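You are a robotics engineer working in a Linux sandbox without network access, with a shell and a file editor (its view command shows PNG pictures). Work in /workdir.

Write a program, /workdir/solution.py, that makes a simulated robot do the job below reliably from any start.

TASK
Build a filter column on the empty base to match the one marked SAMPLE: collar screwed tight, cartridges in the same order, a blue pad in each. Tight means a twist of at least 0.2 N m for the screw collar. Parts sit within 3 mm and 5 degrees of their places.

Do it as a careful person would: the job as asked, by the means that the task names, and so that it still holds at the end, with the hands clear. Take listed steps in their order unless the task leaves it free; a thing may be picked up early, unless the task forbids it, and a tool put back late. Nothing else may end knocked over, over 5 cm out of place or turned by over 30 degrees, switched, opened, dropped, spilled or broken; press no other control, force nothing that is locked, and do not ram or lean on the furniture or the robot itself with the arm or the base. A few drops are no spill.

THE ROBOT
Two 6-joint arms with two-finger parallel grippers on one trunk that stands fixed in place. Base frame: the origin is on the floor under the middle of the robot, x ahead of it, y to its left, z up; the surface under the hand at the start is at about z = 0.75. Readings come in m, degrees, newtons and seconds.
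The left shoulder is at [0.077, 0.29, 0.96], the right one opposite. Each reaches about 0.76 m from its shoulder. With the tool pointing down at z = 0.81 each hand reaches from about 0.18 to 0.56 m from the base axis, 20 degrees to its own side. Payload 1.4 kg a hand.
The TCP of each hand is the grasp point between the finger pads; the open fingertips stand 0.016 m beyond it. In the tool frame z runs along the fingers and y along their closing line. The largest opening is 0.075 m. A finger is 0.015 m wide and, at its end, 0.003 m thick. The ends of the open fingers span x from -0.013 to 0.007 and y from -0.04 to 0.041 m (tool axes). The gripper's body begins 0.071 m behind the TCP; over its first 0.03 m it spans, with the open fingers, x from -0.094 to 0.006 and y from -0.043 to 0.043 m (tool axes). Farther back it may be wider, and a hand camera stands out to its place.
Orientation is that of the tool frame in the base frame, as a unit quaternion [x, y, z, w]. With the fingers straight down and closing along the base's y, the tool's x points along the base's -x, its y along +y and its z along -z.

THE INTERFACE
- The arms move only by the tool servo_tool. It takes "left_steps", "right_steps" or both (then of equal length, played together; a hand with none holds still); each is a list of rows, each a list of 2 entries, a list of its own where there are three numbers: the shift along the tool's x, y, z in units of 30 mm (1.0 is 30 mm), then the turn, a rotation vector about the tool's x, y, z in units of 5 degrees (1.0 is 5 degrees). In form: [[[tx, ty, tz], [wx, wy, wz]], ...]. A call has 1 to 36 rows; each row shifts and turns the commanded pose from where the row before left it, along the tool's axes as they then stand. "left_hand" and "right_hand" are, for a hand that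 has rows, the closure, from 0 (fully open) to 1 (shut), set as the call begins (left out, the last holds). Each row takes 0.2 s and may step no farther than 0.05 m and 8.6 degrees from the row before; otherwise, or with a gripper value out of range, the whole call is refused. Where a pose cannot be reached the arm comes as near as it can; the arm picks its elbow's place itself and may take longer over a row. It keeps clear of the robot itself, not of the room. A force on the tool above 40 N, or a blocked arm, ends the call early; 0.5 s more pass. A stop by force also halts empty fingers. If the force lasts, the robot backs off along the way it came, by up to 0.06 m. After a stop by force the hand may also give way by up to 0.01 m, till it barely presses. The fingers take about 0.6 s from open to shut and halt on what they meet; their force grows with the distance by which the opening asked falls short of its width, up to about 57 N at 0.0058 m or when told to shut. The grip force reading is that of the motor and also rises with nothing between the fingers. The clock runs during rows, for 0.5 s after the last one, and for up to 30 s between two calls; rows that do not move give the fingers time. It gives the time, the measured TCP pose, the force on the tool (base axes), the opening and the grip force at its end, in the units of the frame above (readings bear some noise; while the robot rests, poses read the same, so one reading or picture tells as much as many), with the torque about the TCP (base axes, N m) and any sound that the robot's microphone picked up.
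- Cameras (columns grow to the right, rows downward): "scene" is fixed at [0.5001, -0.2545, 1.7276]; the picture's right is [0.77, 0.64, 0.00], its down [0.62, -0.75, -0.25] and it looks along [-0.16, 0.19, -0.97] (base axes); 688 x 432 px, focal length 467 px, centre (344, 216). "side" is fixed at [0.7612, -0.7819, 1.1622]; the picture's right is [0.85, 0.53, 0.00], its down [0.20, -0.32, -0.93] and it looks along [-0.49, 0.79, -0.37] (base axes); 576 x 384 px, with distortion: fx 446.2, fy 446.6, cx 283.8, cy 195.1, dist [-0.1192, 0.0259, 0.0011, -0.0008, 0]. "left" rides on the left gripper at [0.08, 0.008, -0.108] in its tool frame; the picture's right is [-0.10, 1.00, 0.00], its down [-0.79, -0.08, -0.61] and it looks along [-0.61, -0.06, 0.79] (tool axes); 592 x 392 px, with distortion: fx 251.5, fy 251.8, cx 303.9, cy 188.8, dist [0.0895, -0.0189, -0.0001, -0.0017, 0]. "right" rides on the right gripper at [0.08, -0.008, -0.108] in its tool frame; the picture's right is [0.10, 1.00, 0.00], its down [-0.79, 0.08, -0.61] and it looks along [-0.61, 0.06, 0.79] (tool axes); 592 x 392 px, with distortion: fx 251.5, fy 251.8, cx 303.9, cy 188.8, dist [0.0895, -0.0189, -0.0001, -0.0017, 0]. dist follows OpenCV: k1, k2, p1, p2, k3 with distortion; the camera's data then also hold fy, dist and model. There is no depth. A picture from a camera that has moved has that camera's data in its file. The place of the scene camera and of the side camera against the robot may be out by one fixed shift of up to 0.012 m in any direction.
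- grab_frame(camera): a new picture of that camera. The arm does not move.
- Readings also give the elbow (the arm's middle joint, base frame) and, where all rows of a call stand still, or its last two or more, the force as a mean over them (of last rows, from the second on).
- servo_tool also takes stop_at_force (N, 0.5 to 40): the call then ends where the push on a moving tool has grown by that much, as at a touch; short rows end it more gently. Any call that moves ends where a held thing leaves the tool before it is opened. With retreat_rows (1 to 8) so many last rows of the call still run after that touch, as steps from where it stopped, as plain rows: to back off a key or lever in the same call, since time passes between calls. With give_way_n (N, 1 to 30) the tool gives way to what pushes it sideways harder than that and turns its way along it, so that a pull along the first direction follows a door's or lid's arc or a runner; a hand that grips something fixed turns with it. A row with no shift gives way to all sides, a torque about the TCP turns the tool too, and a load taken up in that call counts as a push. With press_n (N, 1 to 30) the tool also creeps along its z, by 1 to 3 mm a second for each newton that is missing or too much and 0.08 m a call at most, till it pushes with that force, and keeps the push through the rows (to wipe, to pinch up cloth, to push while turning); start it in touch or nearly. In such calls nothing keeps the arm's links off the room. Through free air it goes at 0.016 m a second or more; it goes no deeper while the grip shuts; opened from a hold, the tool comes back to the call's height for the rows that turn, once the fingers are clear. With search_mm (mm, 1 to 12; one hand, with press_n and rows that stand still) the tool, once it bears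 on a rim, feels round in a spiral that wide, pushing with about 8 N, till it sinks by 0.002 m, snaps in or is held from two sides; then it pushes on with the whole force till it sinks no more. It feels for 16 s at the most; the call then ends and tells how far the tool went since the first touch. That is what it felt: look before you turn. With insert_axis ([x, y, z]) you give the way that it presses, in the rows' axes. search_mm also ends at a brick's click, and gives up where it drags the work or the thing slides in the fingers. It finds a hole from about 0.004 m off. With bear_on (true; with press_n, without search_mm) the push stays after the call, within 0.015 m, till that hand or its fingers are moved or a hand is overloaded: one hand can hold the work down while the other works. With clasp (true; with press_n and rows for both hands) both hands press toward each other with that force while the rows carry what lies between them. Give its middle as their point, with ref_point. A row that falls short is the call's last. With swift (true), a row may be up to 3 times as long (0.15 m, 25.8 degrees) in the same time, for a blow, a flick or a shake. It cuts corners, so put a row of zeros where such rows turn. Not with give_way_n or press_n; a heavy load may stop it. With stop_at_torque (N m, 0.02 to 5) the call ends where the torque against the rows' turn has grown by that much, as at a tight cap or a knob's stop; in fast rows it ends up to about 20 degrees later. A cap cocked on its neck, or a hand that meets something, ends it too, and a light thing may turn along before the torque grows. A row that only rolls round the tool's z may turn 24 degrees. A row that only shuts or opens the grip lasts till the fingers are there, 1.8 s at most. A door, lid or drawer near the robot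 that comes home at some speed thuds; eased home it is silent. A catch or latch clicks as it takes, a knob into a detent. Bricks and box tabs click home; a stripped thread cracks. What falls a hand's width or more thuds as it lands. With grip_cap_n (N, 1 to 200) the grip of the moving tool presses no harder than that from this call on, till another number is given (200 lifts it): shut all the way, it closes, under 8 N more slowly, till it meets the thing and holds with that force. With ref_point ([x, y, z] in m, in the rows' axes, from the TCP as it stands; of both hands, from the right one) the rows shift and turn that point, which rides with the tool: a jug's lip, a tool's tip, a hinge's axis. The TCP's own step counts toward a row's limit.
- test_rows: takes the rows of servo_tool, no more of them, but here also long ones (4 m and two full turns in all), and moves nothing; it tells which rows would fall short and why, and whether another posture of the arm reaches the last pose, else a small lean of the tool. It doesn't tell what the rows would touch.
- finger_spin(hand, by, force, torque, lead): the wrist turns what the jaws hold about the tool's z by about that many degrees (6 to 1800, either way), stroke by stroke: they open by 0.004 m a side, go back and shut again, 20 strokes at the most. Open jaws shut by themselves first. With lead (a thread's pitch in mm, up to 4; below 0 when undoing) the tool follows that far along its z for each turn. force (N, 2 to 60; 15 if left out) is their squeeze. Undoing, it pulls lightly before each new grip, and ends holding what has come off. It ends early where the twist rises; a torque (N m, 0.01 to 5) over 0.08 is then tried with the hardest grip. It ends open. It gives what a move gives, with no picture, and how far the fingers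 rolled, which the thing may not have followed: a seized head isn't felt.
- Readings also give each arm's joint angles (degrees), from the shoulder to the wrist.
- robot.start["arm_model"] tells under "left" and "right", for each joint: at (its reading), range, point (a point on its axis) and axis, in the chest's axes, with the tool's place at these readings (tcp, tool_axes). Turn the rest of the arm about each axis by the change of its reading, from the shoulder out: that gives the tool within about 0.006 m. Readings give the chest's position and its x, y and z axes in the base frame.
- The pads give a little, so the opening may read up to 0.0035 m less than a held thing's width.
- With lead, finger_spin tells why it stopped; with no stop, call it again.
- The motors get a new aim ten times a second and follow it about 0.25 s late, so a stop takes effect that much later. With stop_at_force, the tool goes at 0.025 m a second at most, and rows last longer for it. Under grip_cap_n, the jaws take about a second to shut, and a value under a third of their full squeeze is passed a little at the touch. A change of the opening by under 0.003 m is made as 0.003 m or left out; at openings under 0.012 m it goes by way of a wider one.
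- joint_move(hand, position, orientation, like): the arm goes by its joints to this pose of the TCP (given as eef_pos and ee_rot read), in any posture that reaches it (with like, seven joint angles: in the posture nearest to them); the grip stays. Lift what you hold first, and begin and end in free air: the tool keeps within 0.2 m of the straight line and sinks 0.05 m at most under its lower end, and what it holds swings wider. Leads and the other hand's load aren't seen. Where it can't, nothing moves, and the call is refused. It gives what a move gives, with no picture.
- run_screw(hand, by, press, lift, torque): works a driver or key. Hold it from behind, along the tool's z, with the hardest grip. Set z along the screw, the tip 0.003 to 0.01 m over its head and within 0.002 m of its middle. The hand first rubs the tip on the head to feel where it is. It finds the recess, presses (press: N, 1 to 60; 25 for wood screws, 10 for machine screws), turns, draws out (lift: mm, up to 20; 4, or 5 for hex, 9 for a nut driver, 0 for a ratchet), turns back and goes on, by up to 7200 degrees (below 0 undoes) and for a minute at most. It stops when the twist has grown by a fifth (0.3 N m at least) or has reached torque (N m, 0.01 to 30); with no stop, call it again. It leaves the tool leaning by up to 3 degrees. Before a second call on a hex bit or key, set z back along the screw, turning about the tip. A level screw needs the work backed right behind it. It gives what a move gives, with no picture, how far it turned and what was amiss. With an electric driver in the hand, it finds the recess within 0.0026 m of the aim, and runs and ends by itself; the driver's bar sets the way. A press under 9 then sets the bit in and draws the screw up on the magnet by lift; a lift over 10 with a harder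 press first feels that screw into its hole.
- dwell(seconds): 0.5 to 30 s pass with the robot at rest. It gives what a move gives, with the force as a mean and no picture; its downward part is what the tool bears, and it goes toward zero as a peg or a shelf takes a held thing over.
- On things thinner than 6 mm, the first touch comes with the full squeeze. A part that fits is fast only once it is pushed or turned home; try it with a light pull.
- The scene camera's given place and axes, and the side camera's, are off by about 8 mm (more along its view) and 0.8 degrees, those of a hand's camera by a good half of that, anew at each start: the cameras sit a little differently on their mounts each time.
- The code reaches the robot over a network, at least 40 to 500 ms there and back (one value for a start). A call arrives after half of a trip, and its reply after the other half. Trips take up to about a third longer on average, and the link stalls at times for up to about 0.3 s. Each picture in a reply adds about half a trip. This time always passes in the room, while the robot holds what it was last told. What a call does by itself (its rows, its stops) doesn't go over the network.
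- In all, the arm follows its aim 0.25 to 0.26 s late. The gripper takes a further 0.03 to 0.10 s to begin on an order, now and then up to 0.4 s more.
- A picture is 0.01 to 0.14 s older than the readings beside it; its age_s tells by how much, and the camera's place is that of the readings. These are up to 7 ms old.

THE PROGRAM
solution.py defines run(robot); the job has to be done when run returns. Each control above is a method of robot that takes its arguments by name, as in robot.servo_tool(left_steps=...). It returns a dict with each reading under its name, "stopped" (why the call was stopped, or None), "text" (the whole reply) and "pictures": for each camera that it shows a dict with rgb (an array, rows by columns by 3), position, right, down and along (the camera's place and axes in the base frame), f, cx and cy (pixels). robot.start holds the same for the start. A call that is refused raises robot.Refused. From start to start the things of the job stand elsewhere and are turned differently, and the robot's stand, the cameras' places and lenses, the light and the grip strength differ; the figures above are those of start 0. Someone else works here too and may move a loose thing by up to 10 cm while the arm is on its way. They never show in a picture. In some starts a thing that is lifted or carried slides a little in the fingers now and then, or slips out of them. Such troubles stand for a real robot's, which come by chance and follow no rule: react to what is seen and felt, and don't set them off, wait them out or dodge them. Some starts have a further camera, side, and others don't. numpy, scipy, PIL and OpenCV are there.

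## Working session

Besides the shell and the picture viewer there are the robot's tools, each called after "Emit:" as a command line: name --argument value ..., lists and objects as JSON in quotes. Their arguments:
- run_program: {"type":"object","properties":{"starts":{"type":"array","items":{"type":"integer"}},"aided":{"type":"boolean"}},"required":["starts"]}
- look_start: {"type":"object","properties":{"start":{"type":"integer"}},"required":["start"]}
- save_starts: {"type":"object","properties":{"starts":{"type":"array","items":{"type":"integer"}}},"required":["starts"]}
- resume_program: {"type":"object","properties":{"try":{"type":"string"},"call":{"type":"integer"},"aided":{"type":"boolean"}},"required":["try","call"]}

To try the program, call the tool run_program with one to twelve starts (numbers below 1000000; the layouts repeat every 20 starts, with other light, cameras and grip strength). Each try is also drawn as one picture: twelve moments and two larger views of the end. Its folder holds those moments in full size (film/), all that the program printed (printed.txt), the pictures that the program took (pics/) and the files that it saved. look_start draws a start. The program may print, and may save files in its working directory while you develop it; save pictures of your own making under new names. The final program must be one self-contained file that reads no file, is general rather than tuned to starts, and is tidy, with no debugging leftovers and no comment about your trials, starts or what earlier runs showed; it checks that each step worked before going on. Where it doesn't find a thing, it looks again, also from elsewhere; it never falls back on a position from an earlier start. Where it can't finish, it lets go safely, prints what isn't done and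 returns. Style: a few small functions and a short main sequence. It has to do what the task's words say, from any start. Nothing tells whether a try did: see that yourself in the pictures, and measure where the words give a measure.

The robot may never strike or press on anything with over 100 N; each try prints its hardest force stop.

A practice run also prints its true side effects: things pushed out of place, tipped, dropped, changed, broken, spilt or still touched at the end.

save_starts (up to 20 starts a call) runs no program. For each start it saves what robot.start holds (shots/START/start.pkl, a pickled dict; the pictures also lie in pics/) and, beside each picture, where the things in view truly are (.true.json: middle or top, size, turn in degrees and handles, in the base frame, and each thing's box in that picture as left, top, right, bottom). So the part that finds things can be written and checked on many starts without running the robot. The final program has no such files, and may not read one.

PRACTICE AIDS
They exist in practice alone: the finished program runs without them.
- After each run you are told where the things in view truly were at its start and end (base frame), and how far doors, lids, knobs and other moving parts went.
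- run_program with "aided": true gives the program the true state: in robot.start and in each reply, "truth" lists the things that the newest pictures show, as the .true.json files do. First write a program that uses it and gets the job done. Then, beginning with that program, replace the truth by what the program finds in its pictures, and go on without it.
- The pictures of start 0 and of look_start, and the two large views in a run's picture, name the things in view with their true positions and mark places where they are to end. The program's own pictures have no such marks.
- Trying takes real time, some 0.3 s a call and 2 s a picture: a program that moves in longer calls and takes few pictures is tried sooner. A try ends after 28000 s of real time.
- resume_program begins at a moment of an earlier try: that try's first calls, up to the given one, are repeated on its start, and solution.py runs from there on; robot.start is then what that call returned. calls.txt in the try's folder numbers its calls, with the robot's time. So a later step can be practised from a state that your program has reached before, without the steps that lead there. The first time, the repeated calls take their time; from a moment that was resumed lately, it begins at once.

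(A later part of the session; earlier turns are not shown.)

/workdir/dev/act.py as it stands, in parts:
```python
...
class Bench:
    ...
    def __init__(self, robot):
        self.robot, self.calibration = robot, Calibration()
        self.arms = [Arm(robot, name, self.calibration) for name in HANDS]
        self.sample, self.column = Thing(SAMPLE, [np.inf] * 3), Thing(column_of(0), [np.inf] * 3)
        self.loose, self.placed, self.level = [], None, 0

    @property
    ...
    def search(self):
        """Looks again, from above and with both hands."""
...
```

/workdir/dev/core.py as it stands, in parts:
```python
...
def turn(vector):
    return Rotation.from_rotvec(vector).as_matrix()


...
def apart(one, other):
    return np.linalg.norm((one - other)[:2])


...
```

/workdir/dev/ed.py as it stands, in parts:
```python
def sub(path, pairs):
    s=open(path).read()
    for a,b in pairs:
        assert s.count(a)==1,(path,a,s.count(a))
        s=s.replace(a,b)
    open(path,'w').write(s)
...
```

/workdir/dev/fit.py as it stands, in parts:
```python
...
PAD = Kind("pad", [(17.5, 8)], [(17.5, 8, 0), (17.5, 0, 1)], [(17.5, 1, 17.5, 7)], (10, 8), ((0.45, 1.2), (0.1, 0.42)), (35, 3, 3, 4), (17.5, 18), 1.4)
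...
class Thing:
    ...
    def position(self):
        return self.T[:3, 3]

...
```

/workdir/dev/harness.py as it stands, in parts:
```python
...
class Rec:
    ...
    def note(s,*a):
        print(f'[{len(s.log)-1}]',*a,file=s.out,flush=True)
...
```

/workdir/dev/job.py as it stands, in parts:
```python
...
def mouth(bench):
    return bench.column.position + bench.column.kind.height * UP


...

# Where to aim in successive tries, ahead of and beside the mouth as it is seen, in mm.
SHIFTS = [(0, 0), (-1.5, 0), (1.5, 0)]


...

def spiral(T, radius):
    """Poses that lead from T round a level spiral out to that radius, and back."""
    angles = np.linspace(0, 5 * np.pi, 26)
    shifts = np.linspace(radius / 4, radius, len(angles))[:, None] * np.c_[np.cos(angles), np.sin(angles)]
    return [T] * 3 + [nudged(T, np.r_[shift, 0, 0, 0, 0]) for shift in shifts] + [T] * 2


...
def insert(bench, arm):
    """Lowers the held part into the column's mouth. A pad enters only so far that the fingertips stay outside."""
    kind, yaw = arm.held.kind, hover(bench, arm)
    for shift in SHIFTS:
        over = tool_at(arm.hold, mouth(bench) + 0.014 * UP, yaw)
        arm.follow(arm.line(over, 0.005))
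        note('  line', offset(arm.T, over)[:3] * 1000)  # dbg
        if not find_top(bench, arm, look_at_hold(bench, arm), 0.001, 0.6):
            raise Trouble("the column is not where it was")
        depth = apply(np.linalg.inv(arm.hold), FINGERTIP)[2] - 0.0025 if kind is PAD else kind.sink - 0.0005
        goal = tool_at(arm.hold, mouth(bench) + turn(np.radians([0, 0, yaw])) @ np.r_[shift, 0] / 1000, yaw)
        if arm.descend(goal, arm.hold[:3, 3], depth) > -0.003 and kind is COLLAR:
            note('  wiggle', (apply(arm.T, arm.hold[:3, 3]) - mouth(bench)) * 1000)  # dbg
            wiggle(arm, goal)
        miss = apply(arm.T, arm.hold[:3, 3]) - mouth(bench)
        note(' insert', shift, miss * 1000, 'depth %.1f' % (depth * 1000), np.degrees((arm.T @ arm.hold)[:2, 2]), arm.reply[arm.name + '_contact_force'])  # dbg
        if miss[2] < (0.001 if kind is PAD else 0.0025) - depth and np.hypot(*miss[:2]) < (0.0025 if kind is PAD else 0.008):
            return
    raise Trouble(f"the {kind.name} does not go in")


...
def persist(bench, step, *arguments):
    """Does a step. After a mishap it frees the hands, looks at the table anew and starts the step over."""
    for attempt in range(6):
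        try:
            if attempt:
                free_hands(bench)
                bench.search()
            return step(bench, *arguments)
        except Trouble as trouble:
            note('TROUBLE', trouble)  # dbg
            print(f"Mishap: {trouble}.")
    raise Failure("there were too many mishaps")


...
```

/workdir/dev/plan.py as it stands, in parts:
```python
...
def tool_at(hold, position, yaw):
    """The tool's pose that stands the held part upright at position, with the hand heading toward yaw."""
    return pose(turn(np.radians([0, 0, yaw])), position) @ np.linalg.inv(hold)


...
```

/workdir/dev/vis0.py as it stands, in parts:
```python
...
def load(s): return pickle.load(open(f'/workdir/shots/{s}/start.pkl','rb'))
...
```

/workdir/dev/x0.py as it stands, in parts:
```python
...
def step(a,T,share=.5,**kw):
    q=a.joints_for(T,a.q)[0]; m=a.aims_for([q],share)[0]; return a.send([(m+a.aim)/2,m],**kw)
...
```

```bash
cd /workdir; python -c "
import json
j=json.load(open('shots/0/pics/000_scene.true.json'))
print([k for k in j]); 
for k in j:
    if k!='things': print(k, str(j[k])[:600])
for t in j['things'][:3]: print(t)
"; cat runs/030_start65/printed.txt | tail -3; tail -12 runs/030_start65/notes.txt | cut -c1-150; grep -h ' sits \| insert' runs/040_start265/notes.txt | cut -c1-170
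```

```text
['time_s', 'things']
time_s 0.0
{'name': 'column base', 'centre': [0.541, -0.086, 0.778], 'size': [0.104, 0.104, 0.056], 'yaw': 68.0, 'tilt': 0, 'foot_top_z': [0.75, 0.806], 'box': [386, 264, 437, 315]}
{'name': 'quartz cartridge', 'centre': [0.351, -0.353, 0.772], 'size': [0.042, 0.042, 0.044], 'yaw': 175.0, 'tilt': 0, 'foot_top_z': [0.75, 0.794], 'box': [244, 324, 268, 346]}
{'name': 'strainer pad', 'centre': [0.42, -0.079, 0.754], 'size': [0.035, 0.035, 0.008], 'yaw': -40.0, 'tilt': 0, 'foot_top_z': [0.75, 0.758], 'box': [358, 243, 375, 260]}
Mishap: INJECTED drop collar.
Mishap: the pad does not sit in its place.
FAILED RuntimeError('time cap')
    ~~~~~~~~~~~^^^^^^^^^^^^^^^^^^^^^^^^^^^^^^^^^^^^^^^^^^^^^^^^^^^^^^^^^^^^
  File "solution.py", line 451, in insist
    stopped = self.send(aims, opening, **options)
  File "solution.py", line 441, in send
    self.take(self.robot.servo_tool(**{self.name + "_steps": self.rows(part)}, **options))
              ~~~~~~~~~~~~~~~~~~~~~^^^^^^^^^^^^^^^^^^^^^^^^^^^^^^^^^^^^^^^^^^^^^^^^^^^^^^
  File "solution.py", line 1164, in call
    if (r.get('t') or 0)>CAP: raise RuntimeError('time cap')
                              ^^^^^^^^^^^^^^^^^^^^^^^^^^^^^^
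RuntimeError: time cap

[530] cpu 83
[68]  insert (0, 0) [-1.34 -1.76 -4.85] depth 5.5 [1.02 0.49] [-4.2, -2.2, 4.0]
[73]  sits collar 2.47 0.30 True False [-0.55 -0.37  1.38] [-0.91 -0.93]
[206]  sits collar 2.37 0.31 True False [-0.77  1.32  1.09] [-0.92 -0.85]
[231]  insert (0, 0) [ 0.39  0.02 -7.52] depth 7.5 [0.71 0.48] [-6.1, -4.2, 1.6]
[236]  sits cartridge 2.05 -0.08 True False [0.3  0.32 0.99] [-0.1   0.12]
[263]  insert (0, 0) [ 0.16 -0.31  1.85] depth -3.9 [0.68 0.6 ] [-5.6, -3.4, -0.1]
[268]  sits pad 1.63 0.18 True False [ 1.68  0.45 -1.48] [1.43 1.66]
[296]  insert (0, 0) [-0.64 -1.86 -6.97] depth 7.5 [1.42 1.07] [-5.6, -2.5, 1.7]
[301]  sits cartridge 1.51 -0.03 True False [-1.11 -0.57  0.72] [0.67 0.35]
[329]  insert (0, 0) [0.26 0.26 0.43] depth -0.2 [ 0.72 -0.56] [-5.2, 4.1, 0.4]
[334]  sits pad 1.73 0.16 True False [ 0.64 -0.12 -1.04] [ 1.77 -1.66]
[362]  insert (0, 0) [-1.89  0.18 -7.04] depth 7.5 [1.19 1.33] [-2.7, -1.0, 1.5]
[367]  sits cartridge 1.63 -0.11 True False [-0.35 -0.22  0.17] [0.11 0.  ]
[396]  insert (0, 0) [-0.87  0.85  0.07] depth -0.6 [0.85 0.66] [-2.8, -2.1, 1.4]
[401]  sits pad 1.71 0.15 True False [ 1.28  0.95 -1.98] [ 2.15 -0.74]
[431]  insert (0, 0) [-0.86  0.02 -6.91] depth 7.5 [1.94 1.16] [-7.3, -4.6, 1.4]
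[436]  sits cartridge 1.12 -0.07 True False [-0.26  0.33  1.3 ] [-0.45 -0.1 ]
[461]  insert (0, 0) [-0.56 -0.88  1.86] depth -2.4 [ 1.04 -0.68] [-6.2, 4.5, -1.2]
[466]  sits pad 1.88 0.13 True False [ 0.98 -1.12 -0.4 ] [ 2.12 -1.08]
[537]  insert (0, 0) [ 4.08  2.24 -7.12] depth 7.5 [1.36 0.84] [-9.4, -5.0, -0.6]
[542]  sits hopper 2.21 0.37 True False [-0.73 -2.41  0.21] [-0.24  1.01]
[575]  insert (0, 0) [-0.83 -0.35 -5.67] depth 5.5 [1.59 1.75] [-1.9, -1.6, 1.6]
[580]  sits cover 1.94 -0.03 True False [ 0.02 -1.01  0.15] [0.37 0.85]
```

View /workdir/start0/pics/000_side.png

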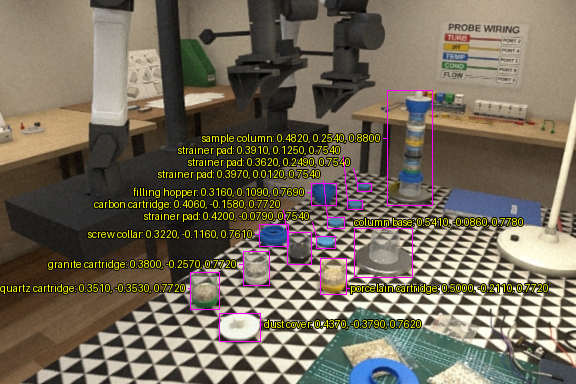

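```bash
cd /workdir/runs; python3 - <<'P'
import re,numpy as np
np.set_printoptions(precision=1,suppress=True,linewidth=200)
tot={257:(-2,0),248:(0,2),260:(-2,2),261:(-2,-2),262:(-3,-2),263:(-2,1),264:(-3,-1),265:(-3,-3),266:(-1,-1),267:(1,0),268:(1,-1),269:(0,0)}
for s in tot:
    out=[];kind=None
    for l in open(f'040_start{s}/notes.txt'):
        if ' fetch ' in l: kind=l.split()[2]; hand=re.search(r'(right|left)',l).group(1)
        if ' insert ' in l:
            m=re.search(r'insert \((.*?)\) \[(.*?)\] depth (\S+) \[(.*?)\]',l)
            miss=np.array(m.group(2).split(),float); tilt=np.array(m.group(4).split(),float)
            if kind not in('pad','collar'): out.append(f"{kind[:3]}{hand[0]}{'' if m.group(1)=='0, 0' else '*'} {miss[0]:4.1f},{miss[1]:4.1f},{miss[2]:4.1f}")
    print(s,tot[s],' | '.join(out))
P
sed -n '/^\[2[89][0-9]\]/p' 040_start265/notes.txt | cut -c1-130 | tail -24
```

```text
257 (-2, 0) carr  0.6, 0.7,-7.0 | carr  0.9,-0.2,-7.4 | carr -1.0,-0.3,-6.9 | carr  1.2, 0.8,-6.1 | hopr  2.9, 1.6,-5.2 | covr  0.4,-0.1,-5.8
248 (0, 2) carr -0.2, 1.2,-6.5 | carr -0.6,-0.1,-7.4 | carr -0.2, 1.1,-5.8 | carr -1.1,-0.9,-6.9 | hopr -0.4, 0.0,-7.5 | covr -0.2,-0.1,-5.0
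260 (-2, 2) carr  0.6, 0.2,-6.2 | carr -1.1, 0.1,-6.9 | carr  0.9, 0.6,-5.8 | carr -1.4, 1.1,-7.7 | hopr  0.0, 1.1,-7.3 | covr  2.1, 2.1, 0.2 | covr*  2.3, 0.6,-4.7
261 (-2, -2) carr -0.5, 1.4,-7.2 | carr -0.8, 1.4,-8.5 | carr  0.5,-0.8,-6.6 | carr  0.8, 1.2,-6.8 | hopr -0.4,-0.5,-7.8 | covr -0.1, 0.3,-5.2
262 (-3, -2) carr -0.1, 1.0,-7.2 | carr -1.5,-0.2,-6.9 | carr -1.3,-0.0,-8.2 | carr  0.2, 0.7,-6.9 | hopr  0.0,-1.2,-6.9 | covr -0.8,-1.3,-5.6
263 (-2, 1) carr  0.1, 0.1,-6.8 | carr -1.1, 0.1,-6.9 | carr -0.5, 2.0,-6.9 | carr -0.1, 0.3,-6.0 | hopr -0.2,-0.2,-8.3 | covr -2.3, 0.1,-5.1
264 (-3, -1) carr -0.6,-0.2,-6.8 | carr -0.7,-0.9,-7.0 | carr -1.0, 0.1,-7.9 | carr  1.4, 0.4,-6.7 | hopr -1.6,-0.5,-7.8 | covr  0.3, 0.6,-5.8
265 (-3, -3) carr  0.4, 0.0,-7.5 | carr -0.6,-1.9,-7.0 | carr -1.9, 0.2,-7.0 | carr -0.9, 0.0,-6.9 | hopr  4.1, 2.2,-7.1 | covr -0.8,-0.3,-5.7
266 (-1, -1) carr  0.5, 0.7,-6.9 | carr -1.7,-0.2,-7.4 | carr  0.3, 0.7,-6.6 | carr -0.3,-1.0,-6.7 | hopr -0.0, 0.7,-8.0 | covr  0.2,-0.4,-5.1
267 (1, 0) carr -0.2, 0.6,-8.5 | carr -0.2,-2.0,-7.5 | carr -0.1,-1.1,-7.0 | carr  2.2, 0.3,-6.3 | hopr  0.3,-1.2,-6.8 | covr  3.8, 0.2,-5.0
268 (1, -1) carr  0.2,-0.4,-6.6 | carr -1.8,-0.3,-6.9 | carr  0.6, 1.0,-6.1 | carr  1.1, 0.6,-6.9 | hopr -0.0,-0.9,-7.3 | covr  0.4,-1.2,-5.0
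269 (0, 0) carr -0.5, 0.3,-7.2 | carr  0.3, 0.3,-7.0 | carr -1.2,-0.6,-6.8 | carr  3.1, 1.3,-6.4 | hopr  0.1, 0.5,-6.9 | covr -0.1, 0.9,-5.3
[280]    d 1.7 0.7 -0.1 1.08 2
[281]    d 1.2 0.9 -0.0 1.24 2
[282]    d -2.5 0.3 -0.0 0.89 2
[282]  at [-1.55 -0.43 -2.47] [-0.9   0.36  0.25]
[285]   hold cartridge 40.9 [ 9.62 -0.4  29.24] 1.33 1.35 [0.27 0.01 0.13] -0.4 [-0.24]
[287]   hold cartridge 40.9 [ 9.32 -0.4  29.2 ] 1.26 1.26 [0.   0.   0.02] 0.0 
[287]    refind True 0.5
[287]   top cartridge 1.77 [0.13 0.24 0.  ]
[288]   line [-1.26 -0.82 -3.71]
[289]   hold cartridge 40.9 [ 9.31 -0.4  29.18] 1.22 1.22 [0.   0.   0.01] 0.0 
[289]    refind True 0.6
[289]   top cartridge 1.86 [0.08 0.05 0.  ]
[291]    d 9.2 0.5 0.0 1.0 2
[292]    d 5.5 0.5 0.0 1.33 2
[293]    d 0.5 1.2 0.1 1.03 2
[294]    d -3.6 1.0 -0.3 1.12 2
[295]    d -6.7 1.4 -0.4 1.2 2
[296]    d -7.0 1.2 -0.2 1.4 2
[296]  insert (0, 0) [-0.64 -1.86 -6.97] depth 7.5 [1.42 1.07] [-5.6, -2.5, 1.7]
```

```bash
cd /workdir/dev; cat > t_lean.py <<'P'
import re,pickle,numpy as np,sys
np.set_printoptions(precision=1,suppress=True,linewidth=200)
T={257:[(0,0),(-1,0),(-1,0),(-1,0),(-1,0)],248:[(0,0),(0,1),(0,1),(-1,1),(-1,1)],260:[(-1,0),(-1,0),(-2,1),(-2,1),(-2,1)],261:[(-1,-1),(-1,-1),(-1,-1),(-2,-1),(-2,-1)],
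262:[(0,0),(-1,-1),(-2,-1),(-2,-1),(-2,-2)],263:[(-1,0),(-1,0),(-1,1),(-1,1),(-1,1)],264:[(-1,0),(-1,-1),(-1,-1),(-2,-1),(-3,-1)],265:[(0,-1),(0,-1),(-1,-1),(-1,-2),(-1,-2)],
266:[(-1,0),(-1,0),(-1,0),(-1,-1),(-1,-1)],267:[(-1,0),(0,0),(0,0),(0,1),(1,1)],268:[(0,0),(0,0),(0,0),(0,0),(0,-1)],269:[(-1,0),(0,0),(0,0),(0,0),(0,0)]}
E=[]
for s in T:
    keep=pickle.load(open(f'/workdir/runs/040_start{s}/keep.pkl','rb')); P={}
    for l in open(f'/workdir/runs/040_start{s}/notes.txt'):
        if ' fetch ' in l: kind=l.split()[2]
        if ' insert ' in l and kind not in ('pad','collar'):
            call=int(l[1:l.index(']')]); k=[k for k in keep if k['call']>call][0]; P[k['level']]=k['column'][:2]*1000
    lean=np.array([P[i]-P[1] for i in range(2,7)]); E.append(lean-np.array(T[s]))
    print(s,' '.join('%5.1f,%4.1f'%tuple(x) for x in lean),'  true',T[s][-1])
E=np.array(E); print('mean error',E.mean(0).T,'std',E.std(0).T,sep='\n')
P
python t_lean.py
```

```text
257   0.3, 0.3  -0.2,-0.2  -1.1, 0.2  -1.0,-0.2   0.4, 0.2   true (-1, 0)
248   0.6, 0.1   0.2, 0.6  -0.6, 1.5  -0.9, 0.0  -0.2, 1.1   true (-1, 1)
260   0.4, 0.8  -0.3, 0.7  -0.8, 0.5  -1.5, 0.8   0.5, 1.9   true (-2, 1)
261  -0.8,-0.4  -0.2, 0.2   0.8, 0.5  -1.9,-0.7  -1.6,-0.2   true (-2, -1)
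262   0.3,-0.1  -0.4,-0.4  -1.0,-0.3  -1.0,-0.9  -0.3,-0.9   true (-2, -2)
263   0.0, 0.2  -0.6,-0.3  -0.4, 0.9  -0.5, 1.0   0.3, 1.5   true (-1, 1)
264   0.3, 0.6  -0.1, 0.1  -0.2,-0.3   0.6, 0.2  -1.3,-0.8   true (-3, -1)
265   0.8, 0.8   0.2, 0.5  -0.1, 0.2   0.2, 0.9  -1.6,-0.9   true (-1, -2)
266  -0.5, 0.0  -1.0,-0.3   0.6, 0.2   0.0,-0.2   0.7,-0.4   true (-1, -1)
267   0.0, 0.1   0.3,-0.2   0.6, 0.2  -0.1, 0.6  -0.4,-0.0   true (1, 1)
268   0.9, 0.7   0.4, 0.0   0.2, 1.0  -0.2, 0.1   0.4, 0.2   true (0, -1)
269   0.1, 0.8  -0.3, 0.6  -0.6, 0.8  -0.1, 0.0   0.1, 0.3   true (0, 0)
mean error
[[0.8 0.4 0.6 0.5 0.8]
 [0.5 0.4 0.5 0.3 0.5]]
std
[[0.4 0.3 0.7 0.8 1.1]
 [0.5 0.6 0.5 0.9 0.6]]
```

```bash
cat > /tmp/sim.py <<'P'
import numpy as np
r=np.random.default_rng(0); N=100000
def clip(v,m): n=np.linalg.norm(v,axis=1,keepdims=True); return v*np.minimum(1,m/np.maximum(n,1e-9))
def sim(u,play=0.6,sb=0.5,sn=0.6,mean=-0.5):
    b=r.normal(size=(N,2))*sb+[mean,0]; mb=r.normal(size=(N,2))*0.4; L=clip(r.normal(size=(N,2)),0.2); worst=0; big=0
    for k in range(6):
        m=(L+mb+r.normal(size=(N,2))*0.6)*(k>0)
        d=b+r.normal(size=(N,2))*sn+u(k,m); big+=(np.linalg.norm(d,axis=1)>2.2).mean()/6
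        L=L+clip(d,play); worst=np.maximum(worst,np.linalg.norm(L,axis=1))
    return 'mean %.2f rms %.2f P>3 %.3f P>2.5 %.3f  far-off entries %.3f'%(L[:,0].mean(),np.sqrt((L**2).sum(1).mean()),(worst>3).mean(),(worst>2.5).mean(),big)
c=np.array([0.5,0])
for play in (0.6,0.7):
  print('none',sim(lambda k,m:0,play)); print('const',sim(lambda k,m:c,play))
  for g,cl in ((0.5,0.7),(0.7,1.0),(1,1.0),(1,1.5)): print('fb',g,cl,sim(lambda k,m:c-clip(g*m,cl),play))
  print('alt',sim(lambda k,m:c+np.array([(-1)**k,0]),play))
P
python3 /tmp/sim.py
```

```text
none mean -1.34 rms 2.51 P>3 0.284 P>2.5 0.509  far-off entries 0.036
const mean -0.00 rms 2.29 P>3 0.182 P>2.5 0.386  far-off entries 0.019
fb 0.5 0.7 mean -0.01 rms 1.60 P>3 0.027 P>2.5 0.100  far-off entries 0.014
fb 0.7 1.0 mean 0.00 rms 1.36 P>3 0.009 P>2.5 0.044  far-off entries 0.022
fb 1 1.0 mean 0.00 rms 1.30 P>3 0.007 P>2.5 0.035  far-off entries 0.029
fb 1 1.5 mean -0.00 rms 1.12 P>3 0.001 P>2.5 0.010  far-off entries 0.051
alt mean 0.00 rms 1.68 P>3 0.027 P>2.5 0.119  far-off entries 0.103
none mean -1.55 rms 2.88 P>3 0.454 P>2.5 0.627  far-off entries 0.036
const mean 0.01 rms 2.62 P>3 0.331 P>2.5 0.513  far-off entries 0.019
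fb 0.5 0.7 mean -0.00 rms 1.77 P>3 0.069 P>2.5 0.163  far-off entries 0.014
fb 0.7 1.0 mean -0.00 rms 1.48 P>3 0.025 P>2.5 0.079  far-off entries 0.021
fb 1 1.0 mean -0.00 rms 1.41 P>3 0.021 P>2.5 0.065  far-off entries 0.028
fb 1 1.5 mean 0.00 rms 1.19 P>3 0.004 P>2.5 0.021  far-off entries 0.051
alt mean -0.00 rms 1.94 P>3 0.093 P>2.5 0.222  far-off entries 0.102
```

```bash
cd /workdir/runs; python3 - <<'P'
import re,glob,numpy as np,collections
D=collections.defaultdict(list)
for f in glob.glob('0[34][079]_start*/notes.txt'):
    if f.startswith('030'): continue
    kind=None; level=0; n=0; R=collections.defaultdict(list)
    for l in open(f):
        if ' fetch ' in l: kind=l.split()[2]; n=0
        if ' refind ' in l: e=float(l.split()[-1]); loc='True' in l
        if ' over ' in l and loc: R['over '+kind].append(e)
        if '  top ' in l and loc:
            n+=1; R[f'top {l.split()[2]} holding {kind} #{min(n,2)}'].append(e)
    for k in R: D[k]+=R[k]
for k in sorted(D): print('%-40s n %3d mean %5.2f sd %.2f'%(k,len(D[k]),np.mean(D[k]),np.std(D[k])))
P
```

```text
over cartridge                           n 134 mean  0.27 sd 0.42
over collar                              n  36 mean  0.10 sd 0.48
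over cover                               n  34 mean  0.07 sd 0.36
over hopper                              n  34 mean  0.03 sd 0.46
over pad                                 n 144 mean -0.56 sd 0.39
top cartridge holding cartridge #1       n  99 mean  0.17 sd 0.37
top cartridge holding cartridge #2       n  99 mean  0.14 sd 0.31
top cartridge holding hopper #1          n  33 mean  0.65 sd 0.44
top cartridge holding hopper #2          n  32 mean  0.47 sd 0.31
top cartridge holding pad #1             n 133 mean  0.17 sd 0.44
top cartridge holding pad #2             n 139 mean  0.24 sd 0.46
top collar holding cartridge #1          n  33 mean  0.38 sd 0.33
top collar holding cartridge #2          n  35 mean -0.36 sd 0.43
top column holding collar #1             n  33 mean  0.48 sd 0.30
top column holding collar #2             n  33 mean  0.28 sd 0.24
top hopper holding cover #1              n  33 mean -0.04 sd 0.80
top hopper holding cover #2              n  32 mean  0.22 sd 0.56
```

```bash
cat > /tmp/sim.py <<'P'
import numpy as np
r=np.random.default_rng(0); N=100000
def clip(v,m): n=np.linalg.norm(v,axis=1,keepdims=True); return v*np.minimum(1,m/np.maximum(n,1e-9))
def sim(g,cl,ref,play=0.6,sb=0.5,sn=0.6,mean=-0.5,c=0.5,cb=0.0):
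    b=r.normal(size=(N,2))*sb+[mean,0]; L=clip(r.normal(size=(N,2)),0.2); worst=0; big=0
    for k in range(6):
        m=L+r.normal(size=(N,2))*(0.3,0.3,0.3,0.55,0.7,0.8)[k]-np.array([cb,0])*(k==0)
        if k<=ref: axis=m
        d=b+r.normal(size=(N,2))*sn+[c,0]-clip(g*(m-axis),cl); big+=(np.linalg.norm(d,axis=1)>2.2).mean()/6
        L=L+clip(d,play); worst=np.maximum(worst,np.linalg.norm(L,axis=1))
    return 'mean %.2f rms %.2f P>3 %.3f P>2.5 %.3f  far-off entries %.3f'%(L[:,0].mean(),np.sqrt((L**2).sum(1).mean()),(worst>3).mean(),(worst>2.5).mean(),big)
for play in (0.6,0.7):
  print('none',sim(0,0,0,play,c=0))
  for g,cl in ((0.7,1.0),(1,1.0),(1,1.3)):
    print(g,cl,'collar unbiased',sim(g,cl,0,play)); print(g,cl,'collar biased  ',sim(g,cl,0,play,cb=0.7)); print(g,cl,'first cartridge',sim(g,cl,1,play))
P
python3 /tmp/sim.py
```

```text
none mean -1.34 rms 2.51 P>3 0.284 P>2.5 0.510  far-off entries 0.036
0.7 1.0 collar unbiased mean -0.01 rms 1.37 P>3 0.009 P>2.5 0.045  far-off entries 0.018
0.7 1.0 collar biased   mean -0.55 rms 1.48 P>3 0.013 P>2.5 0.063  far-off entries 0.021
0.7 1.0 first cartridge mean 0.00 rms 1.61 P>3 0.022 P>2.5 0.094  far-off entries 0.020
1 1.0 collar unbiased mean -0.00 rms 1.30 P>3 0.007 P>2.5 0.034  far-off entries 0.024
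1 1.0 collar biased   mean -0.57 rms 1.42 P>3 0.010 P>2.5 0.050  far-off entries 0.028
1 1.0 first cartridge mean 0.00 rms 1.54 P>3 0.016 P>2.5 0.073  far-off entries 0.026
1 1.3 collar unbiased mean 0.00 rms 1.17 P>3 0.002 P>2.5 0.015  far-off entries 0.034
1 1.3 collar biased   mean -0.62 rms 1.32 P>3 0.005 P>2.5 0.030  far-off entries 0.040
1 1.3 first cartridge mean -0.00 rms 1.45 P>3 0.008 P>2.5 0.048  far-off entries 0.035
none mean -1.54 rms 2.88 P>3 0.454 P>2.5 0.628  far-off entries 0.036
0.7 1.0 collar unbiased mean -0.01 rms 1.49 P>3 0.025 P>2.5 0.078  far-off entries 0.017
0.7 1.0 collar biased   mean -0.58 rms 1.61 P>3 0.035 P>2.5 0.106  far-off entries 0.020
0.7 1.0 first cartridge mean -0.01 rms 1.78 P>3 0.057 P>2.5 0.166  far-off entries 0.020
1 1.0 collar unbiased mean -0.00 rms 1.41 P>3 0.020 P>2.5 0.060  far-off entries 0.023
1 1.0 collar biased   mean -0.59 rms 1.54 P>3 0.026 P>2.5 0.087  far-off entries 0.027
1 1.0 first cartridge mean -0.00 rms 1.71 P>3 0.045 P>2.5 0.137  far-off entries 0.025
1 1.3 collar unbiased mean 0.00 rms 1.25 P>3 0.007 P>2.5 0.030  far-off entries 0.034
1 1.3 collar biased   mean -0.64 rms 1.41 P>3 0.012 P>2.5 0.053  far-off entries 0.039
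1 1.3 first cartridge mean 0.00 rms 1.58 P>3 0.024 P>2.5 0.095  far-off entries 0.035
```

```bash
cd /workdir/dev && cat > /tmp/ed1.py <<'P'
import sys; sys.path.insert(0,'/workdir/dev')
from ed import sub
sub('/workdir/dev/job.py',[
("""# Where to aim in successive tries, ahead of and beside the mouth as it is seen, in mm.
SHIFTS = [(0, 0), (-1.5, 0), (1.5, 0)]
""","""# For successive tries: how far ahead of the mouth to aim, and how far from it toward the base's axis at the most.
AIMS = [(0.0005, 0.0012), (0.0005, 0), (-0.001, 0), (0.002, 0)]
"""),
("""def spiral(T, radius):
""","""def plumbed(bench, most):
    \"\"\"A point of the mouth that lies toward the base's axis, so that the play in the column's joints does not add up.\"\"\"
    if bench.level < 2 or apart(bench.column.position, bench.axis) > 0.005:
        bench.axis = bench.column.position.copy()
    back = bench.axis - bench.column.position
    note('  lean', -back * 1000)  # dbg
    return mouth(bench) + back * most / max(np.linalg.norm(back), most, 1e-9)


def spiral(T, radius):
"""),
("""    for shift in SHIFTS:
""","""    for ahead, back in AIMS:
"""),
("""        goal = tool_at(arm.hold, mouth(bench) + turn(np.radians([0, 0, yaw])) @ np.r_[shift, 0] / 1000, yaw)
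""","""        goal = tool_at(arm.hold, plumbed(bench, 0 if kind is PAD else back) + turn(np.radians([0, 0, yaw])) @ [ahead, 0, 0], yaw)
"""),
("""note(' insert', shift, miss""","""note(' insert', (ahead * 1000, back * 1000), miss"""),
("""        except Trouble as trouble:
            note('TROUBLE'""","""        except (Trouble, ValueError) as trouble:
            note('TROUBLE'"""),
("""    \"\"\"Does a step. After a mishap it frees the hands, looks at the table anew and starts the step over.\"\"\"""",
 """    \"\"\"Does a step. After a mishap, or a fit that breaks down, it frees the hands, looks anew and starts the step over.\"\"\""""),
])
sub('/workdir/dev/act.py',[
("""        self.loose, self.placed, self.level = [], None, 0
""","""        self.loose, self.placed, self.level, self.axis = [], None, 0, None
"""),
])
P
python /tmp/ed1.py && ./mk.sh core.py fit.py find.py plan.py act.py harness.py job.py && python names.py ../solution.py
```

```text
undefined set() unused ['run']
```

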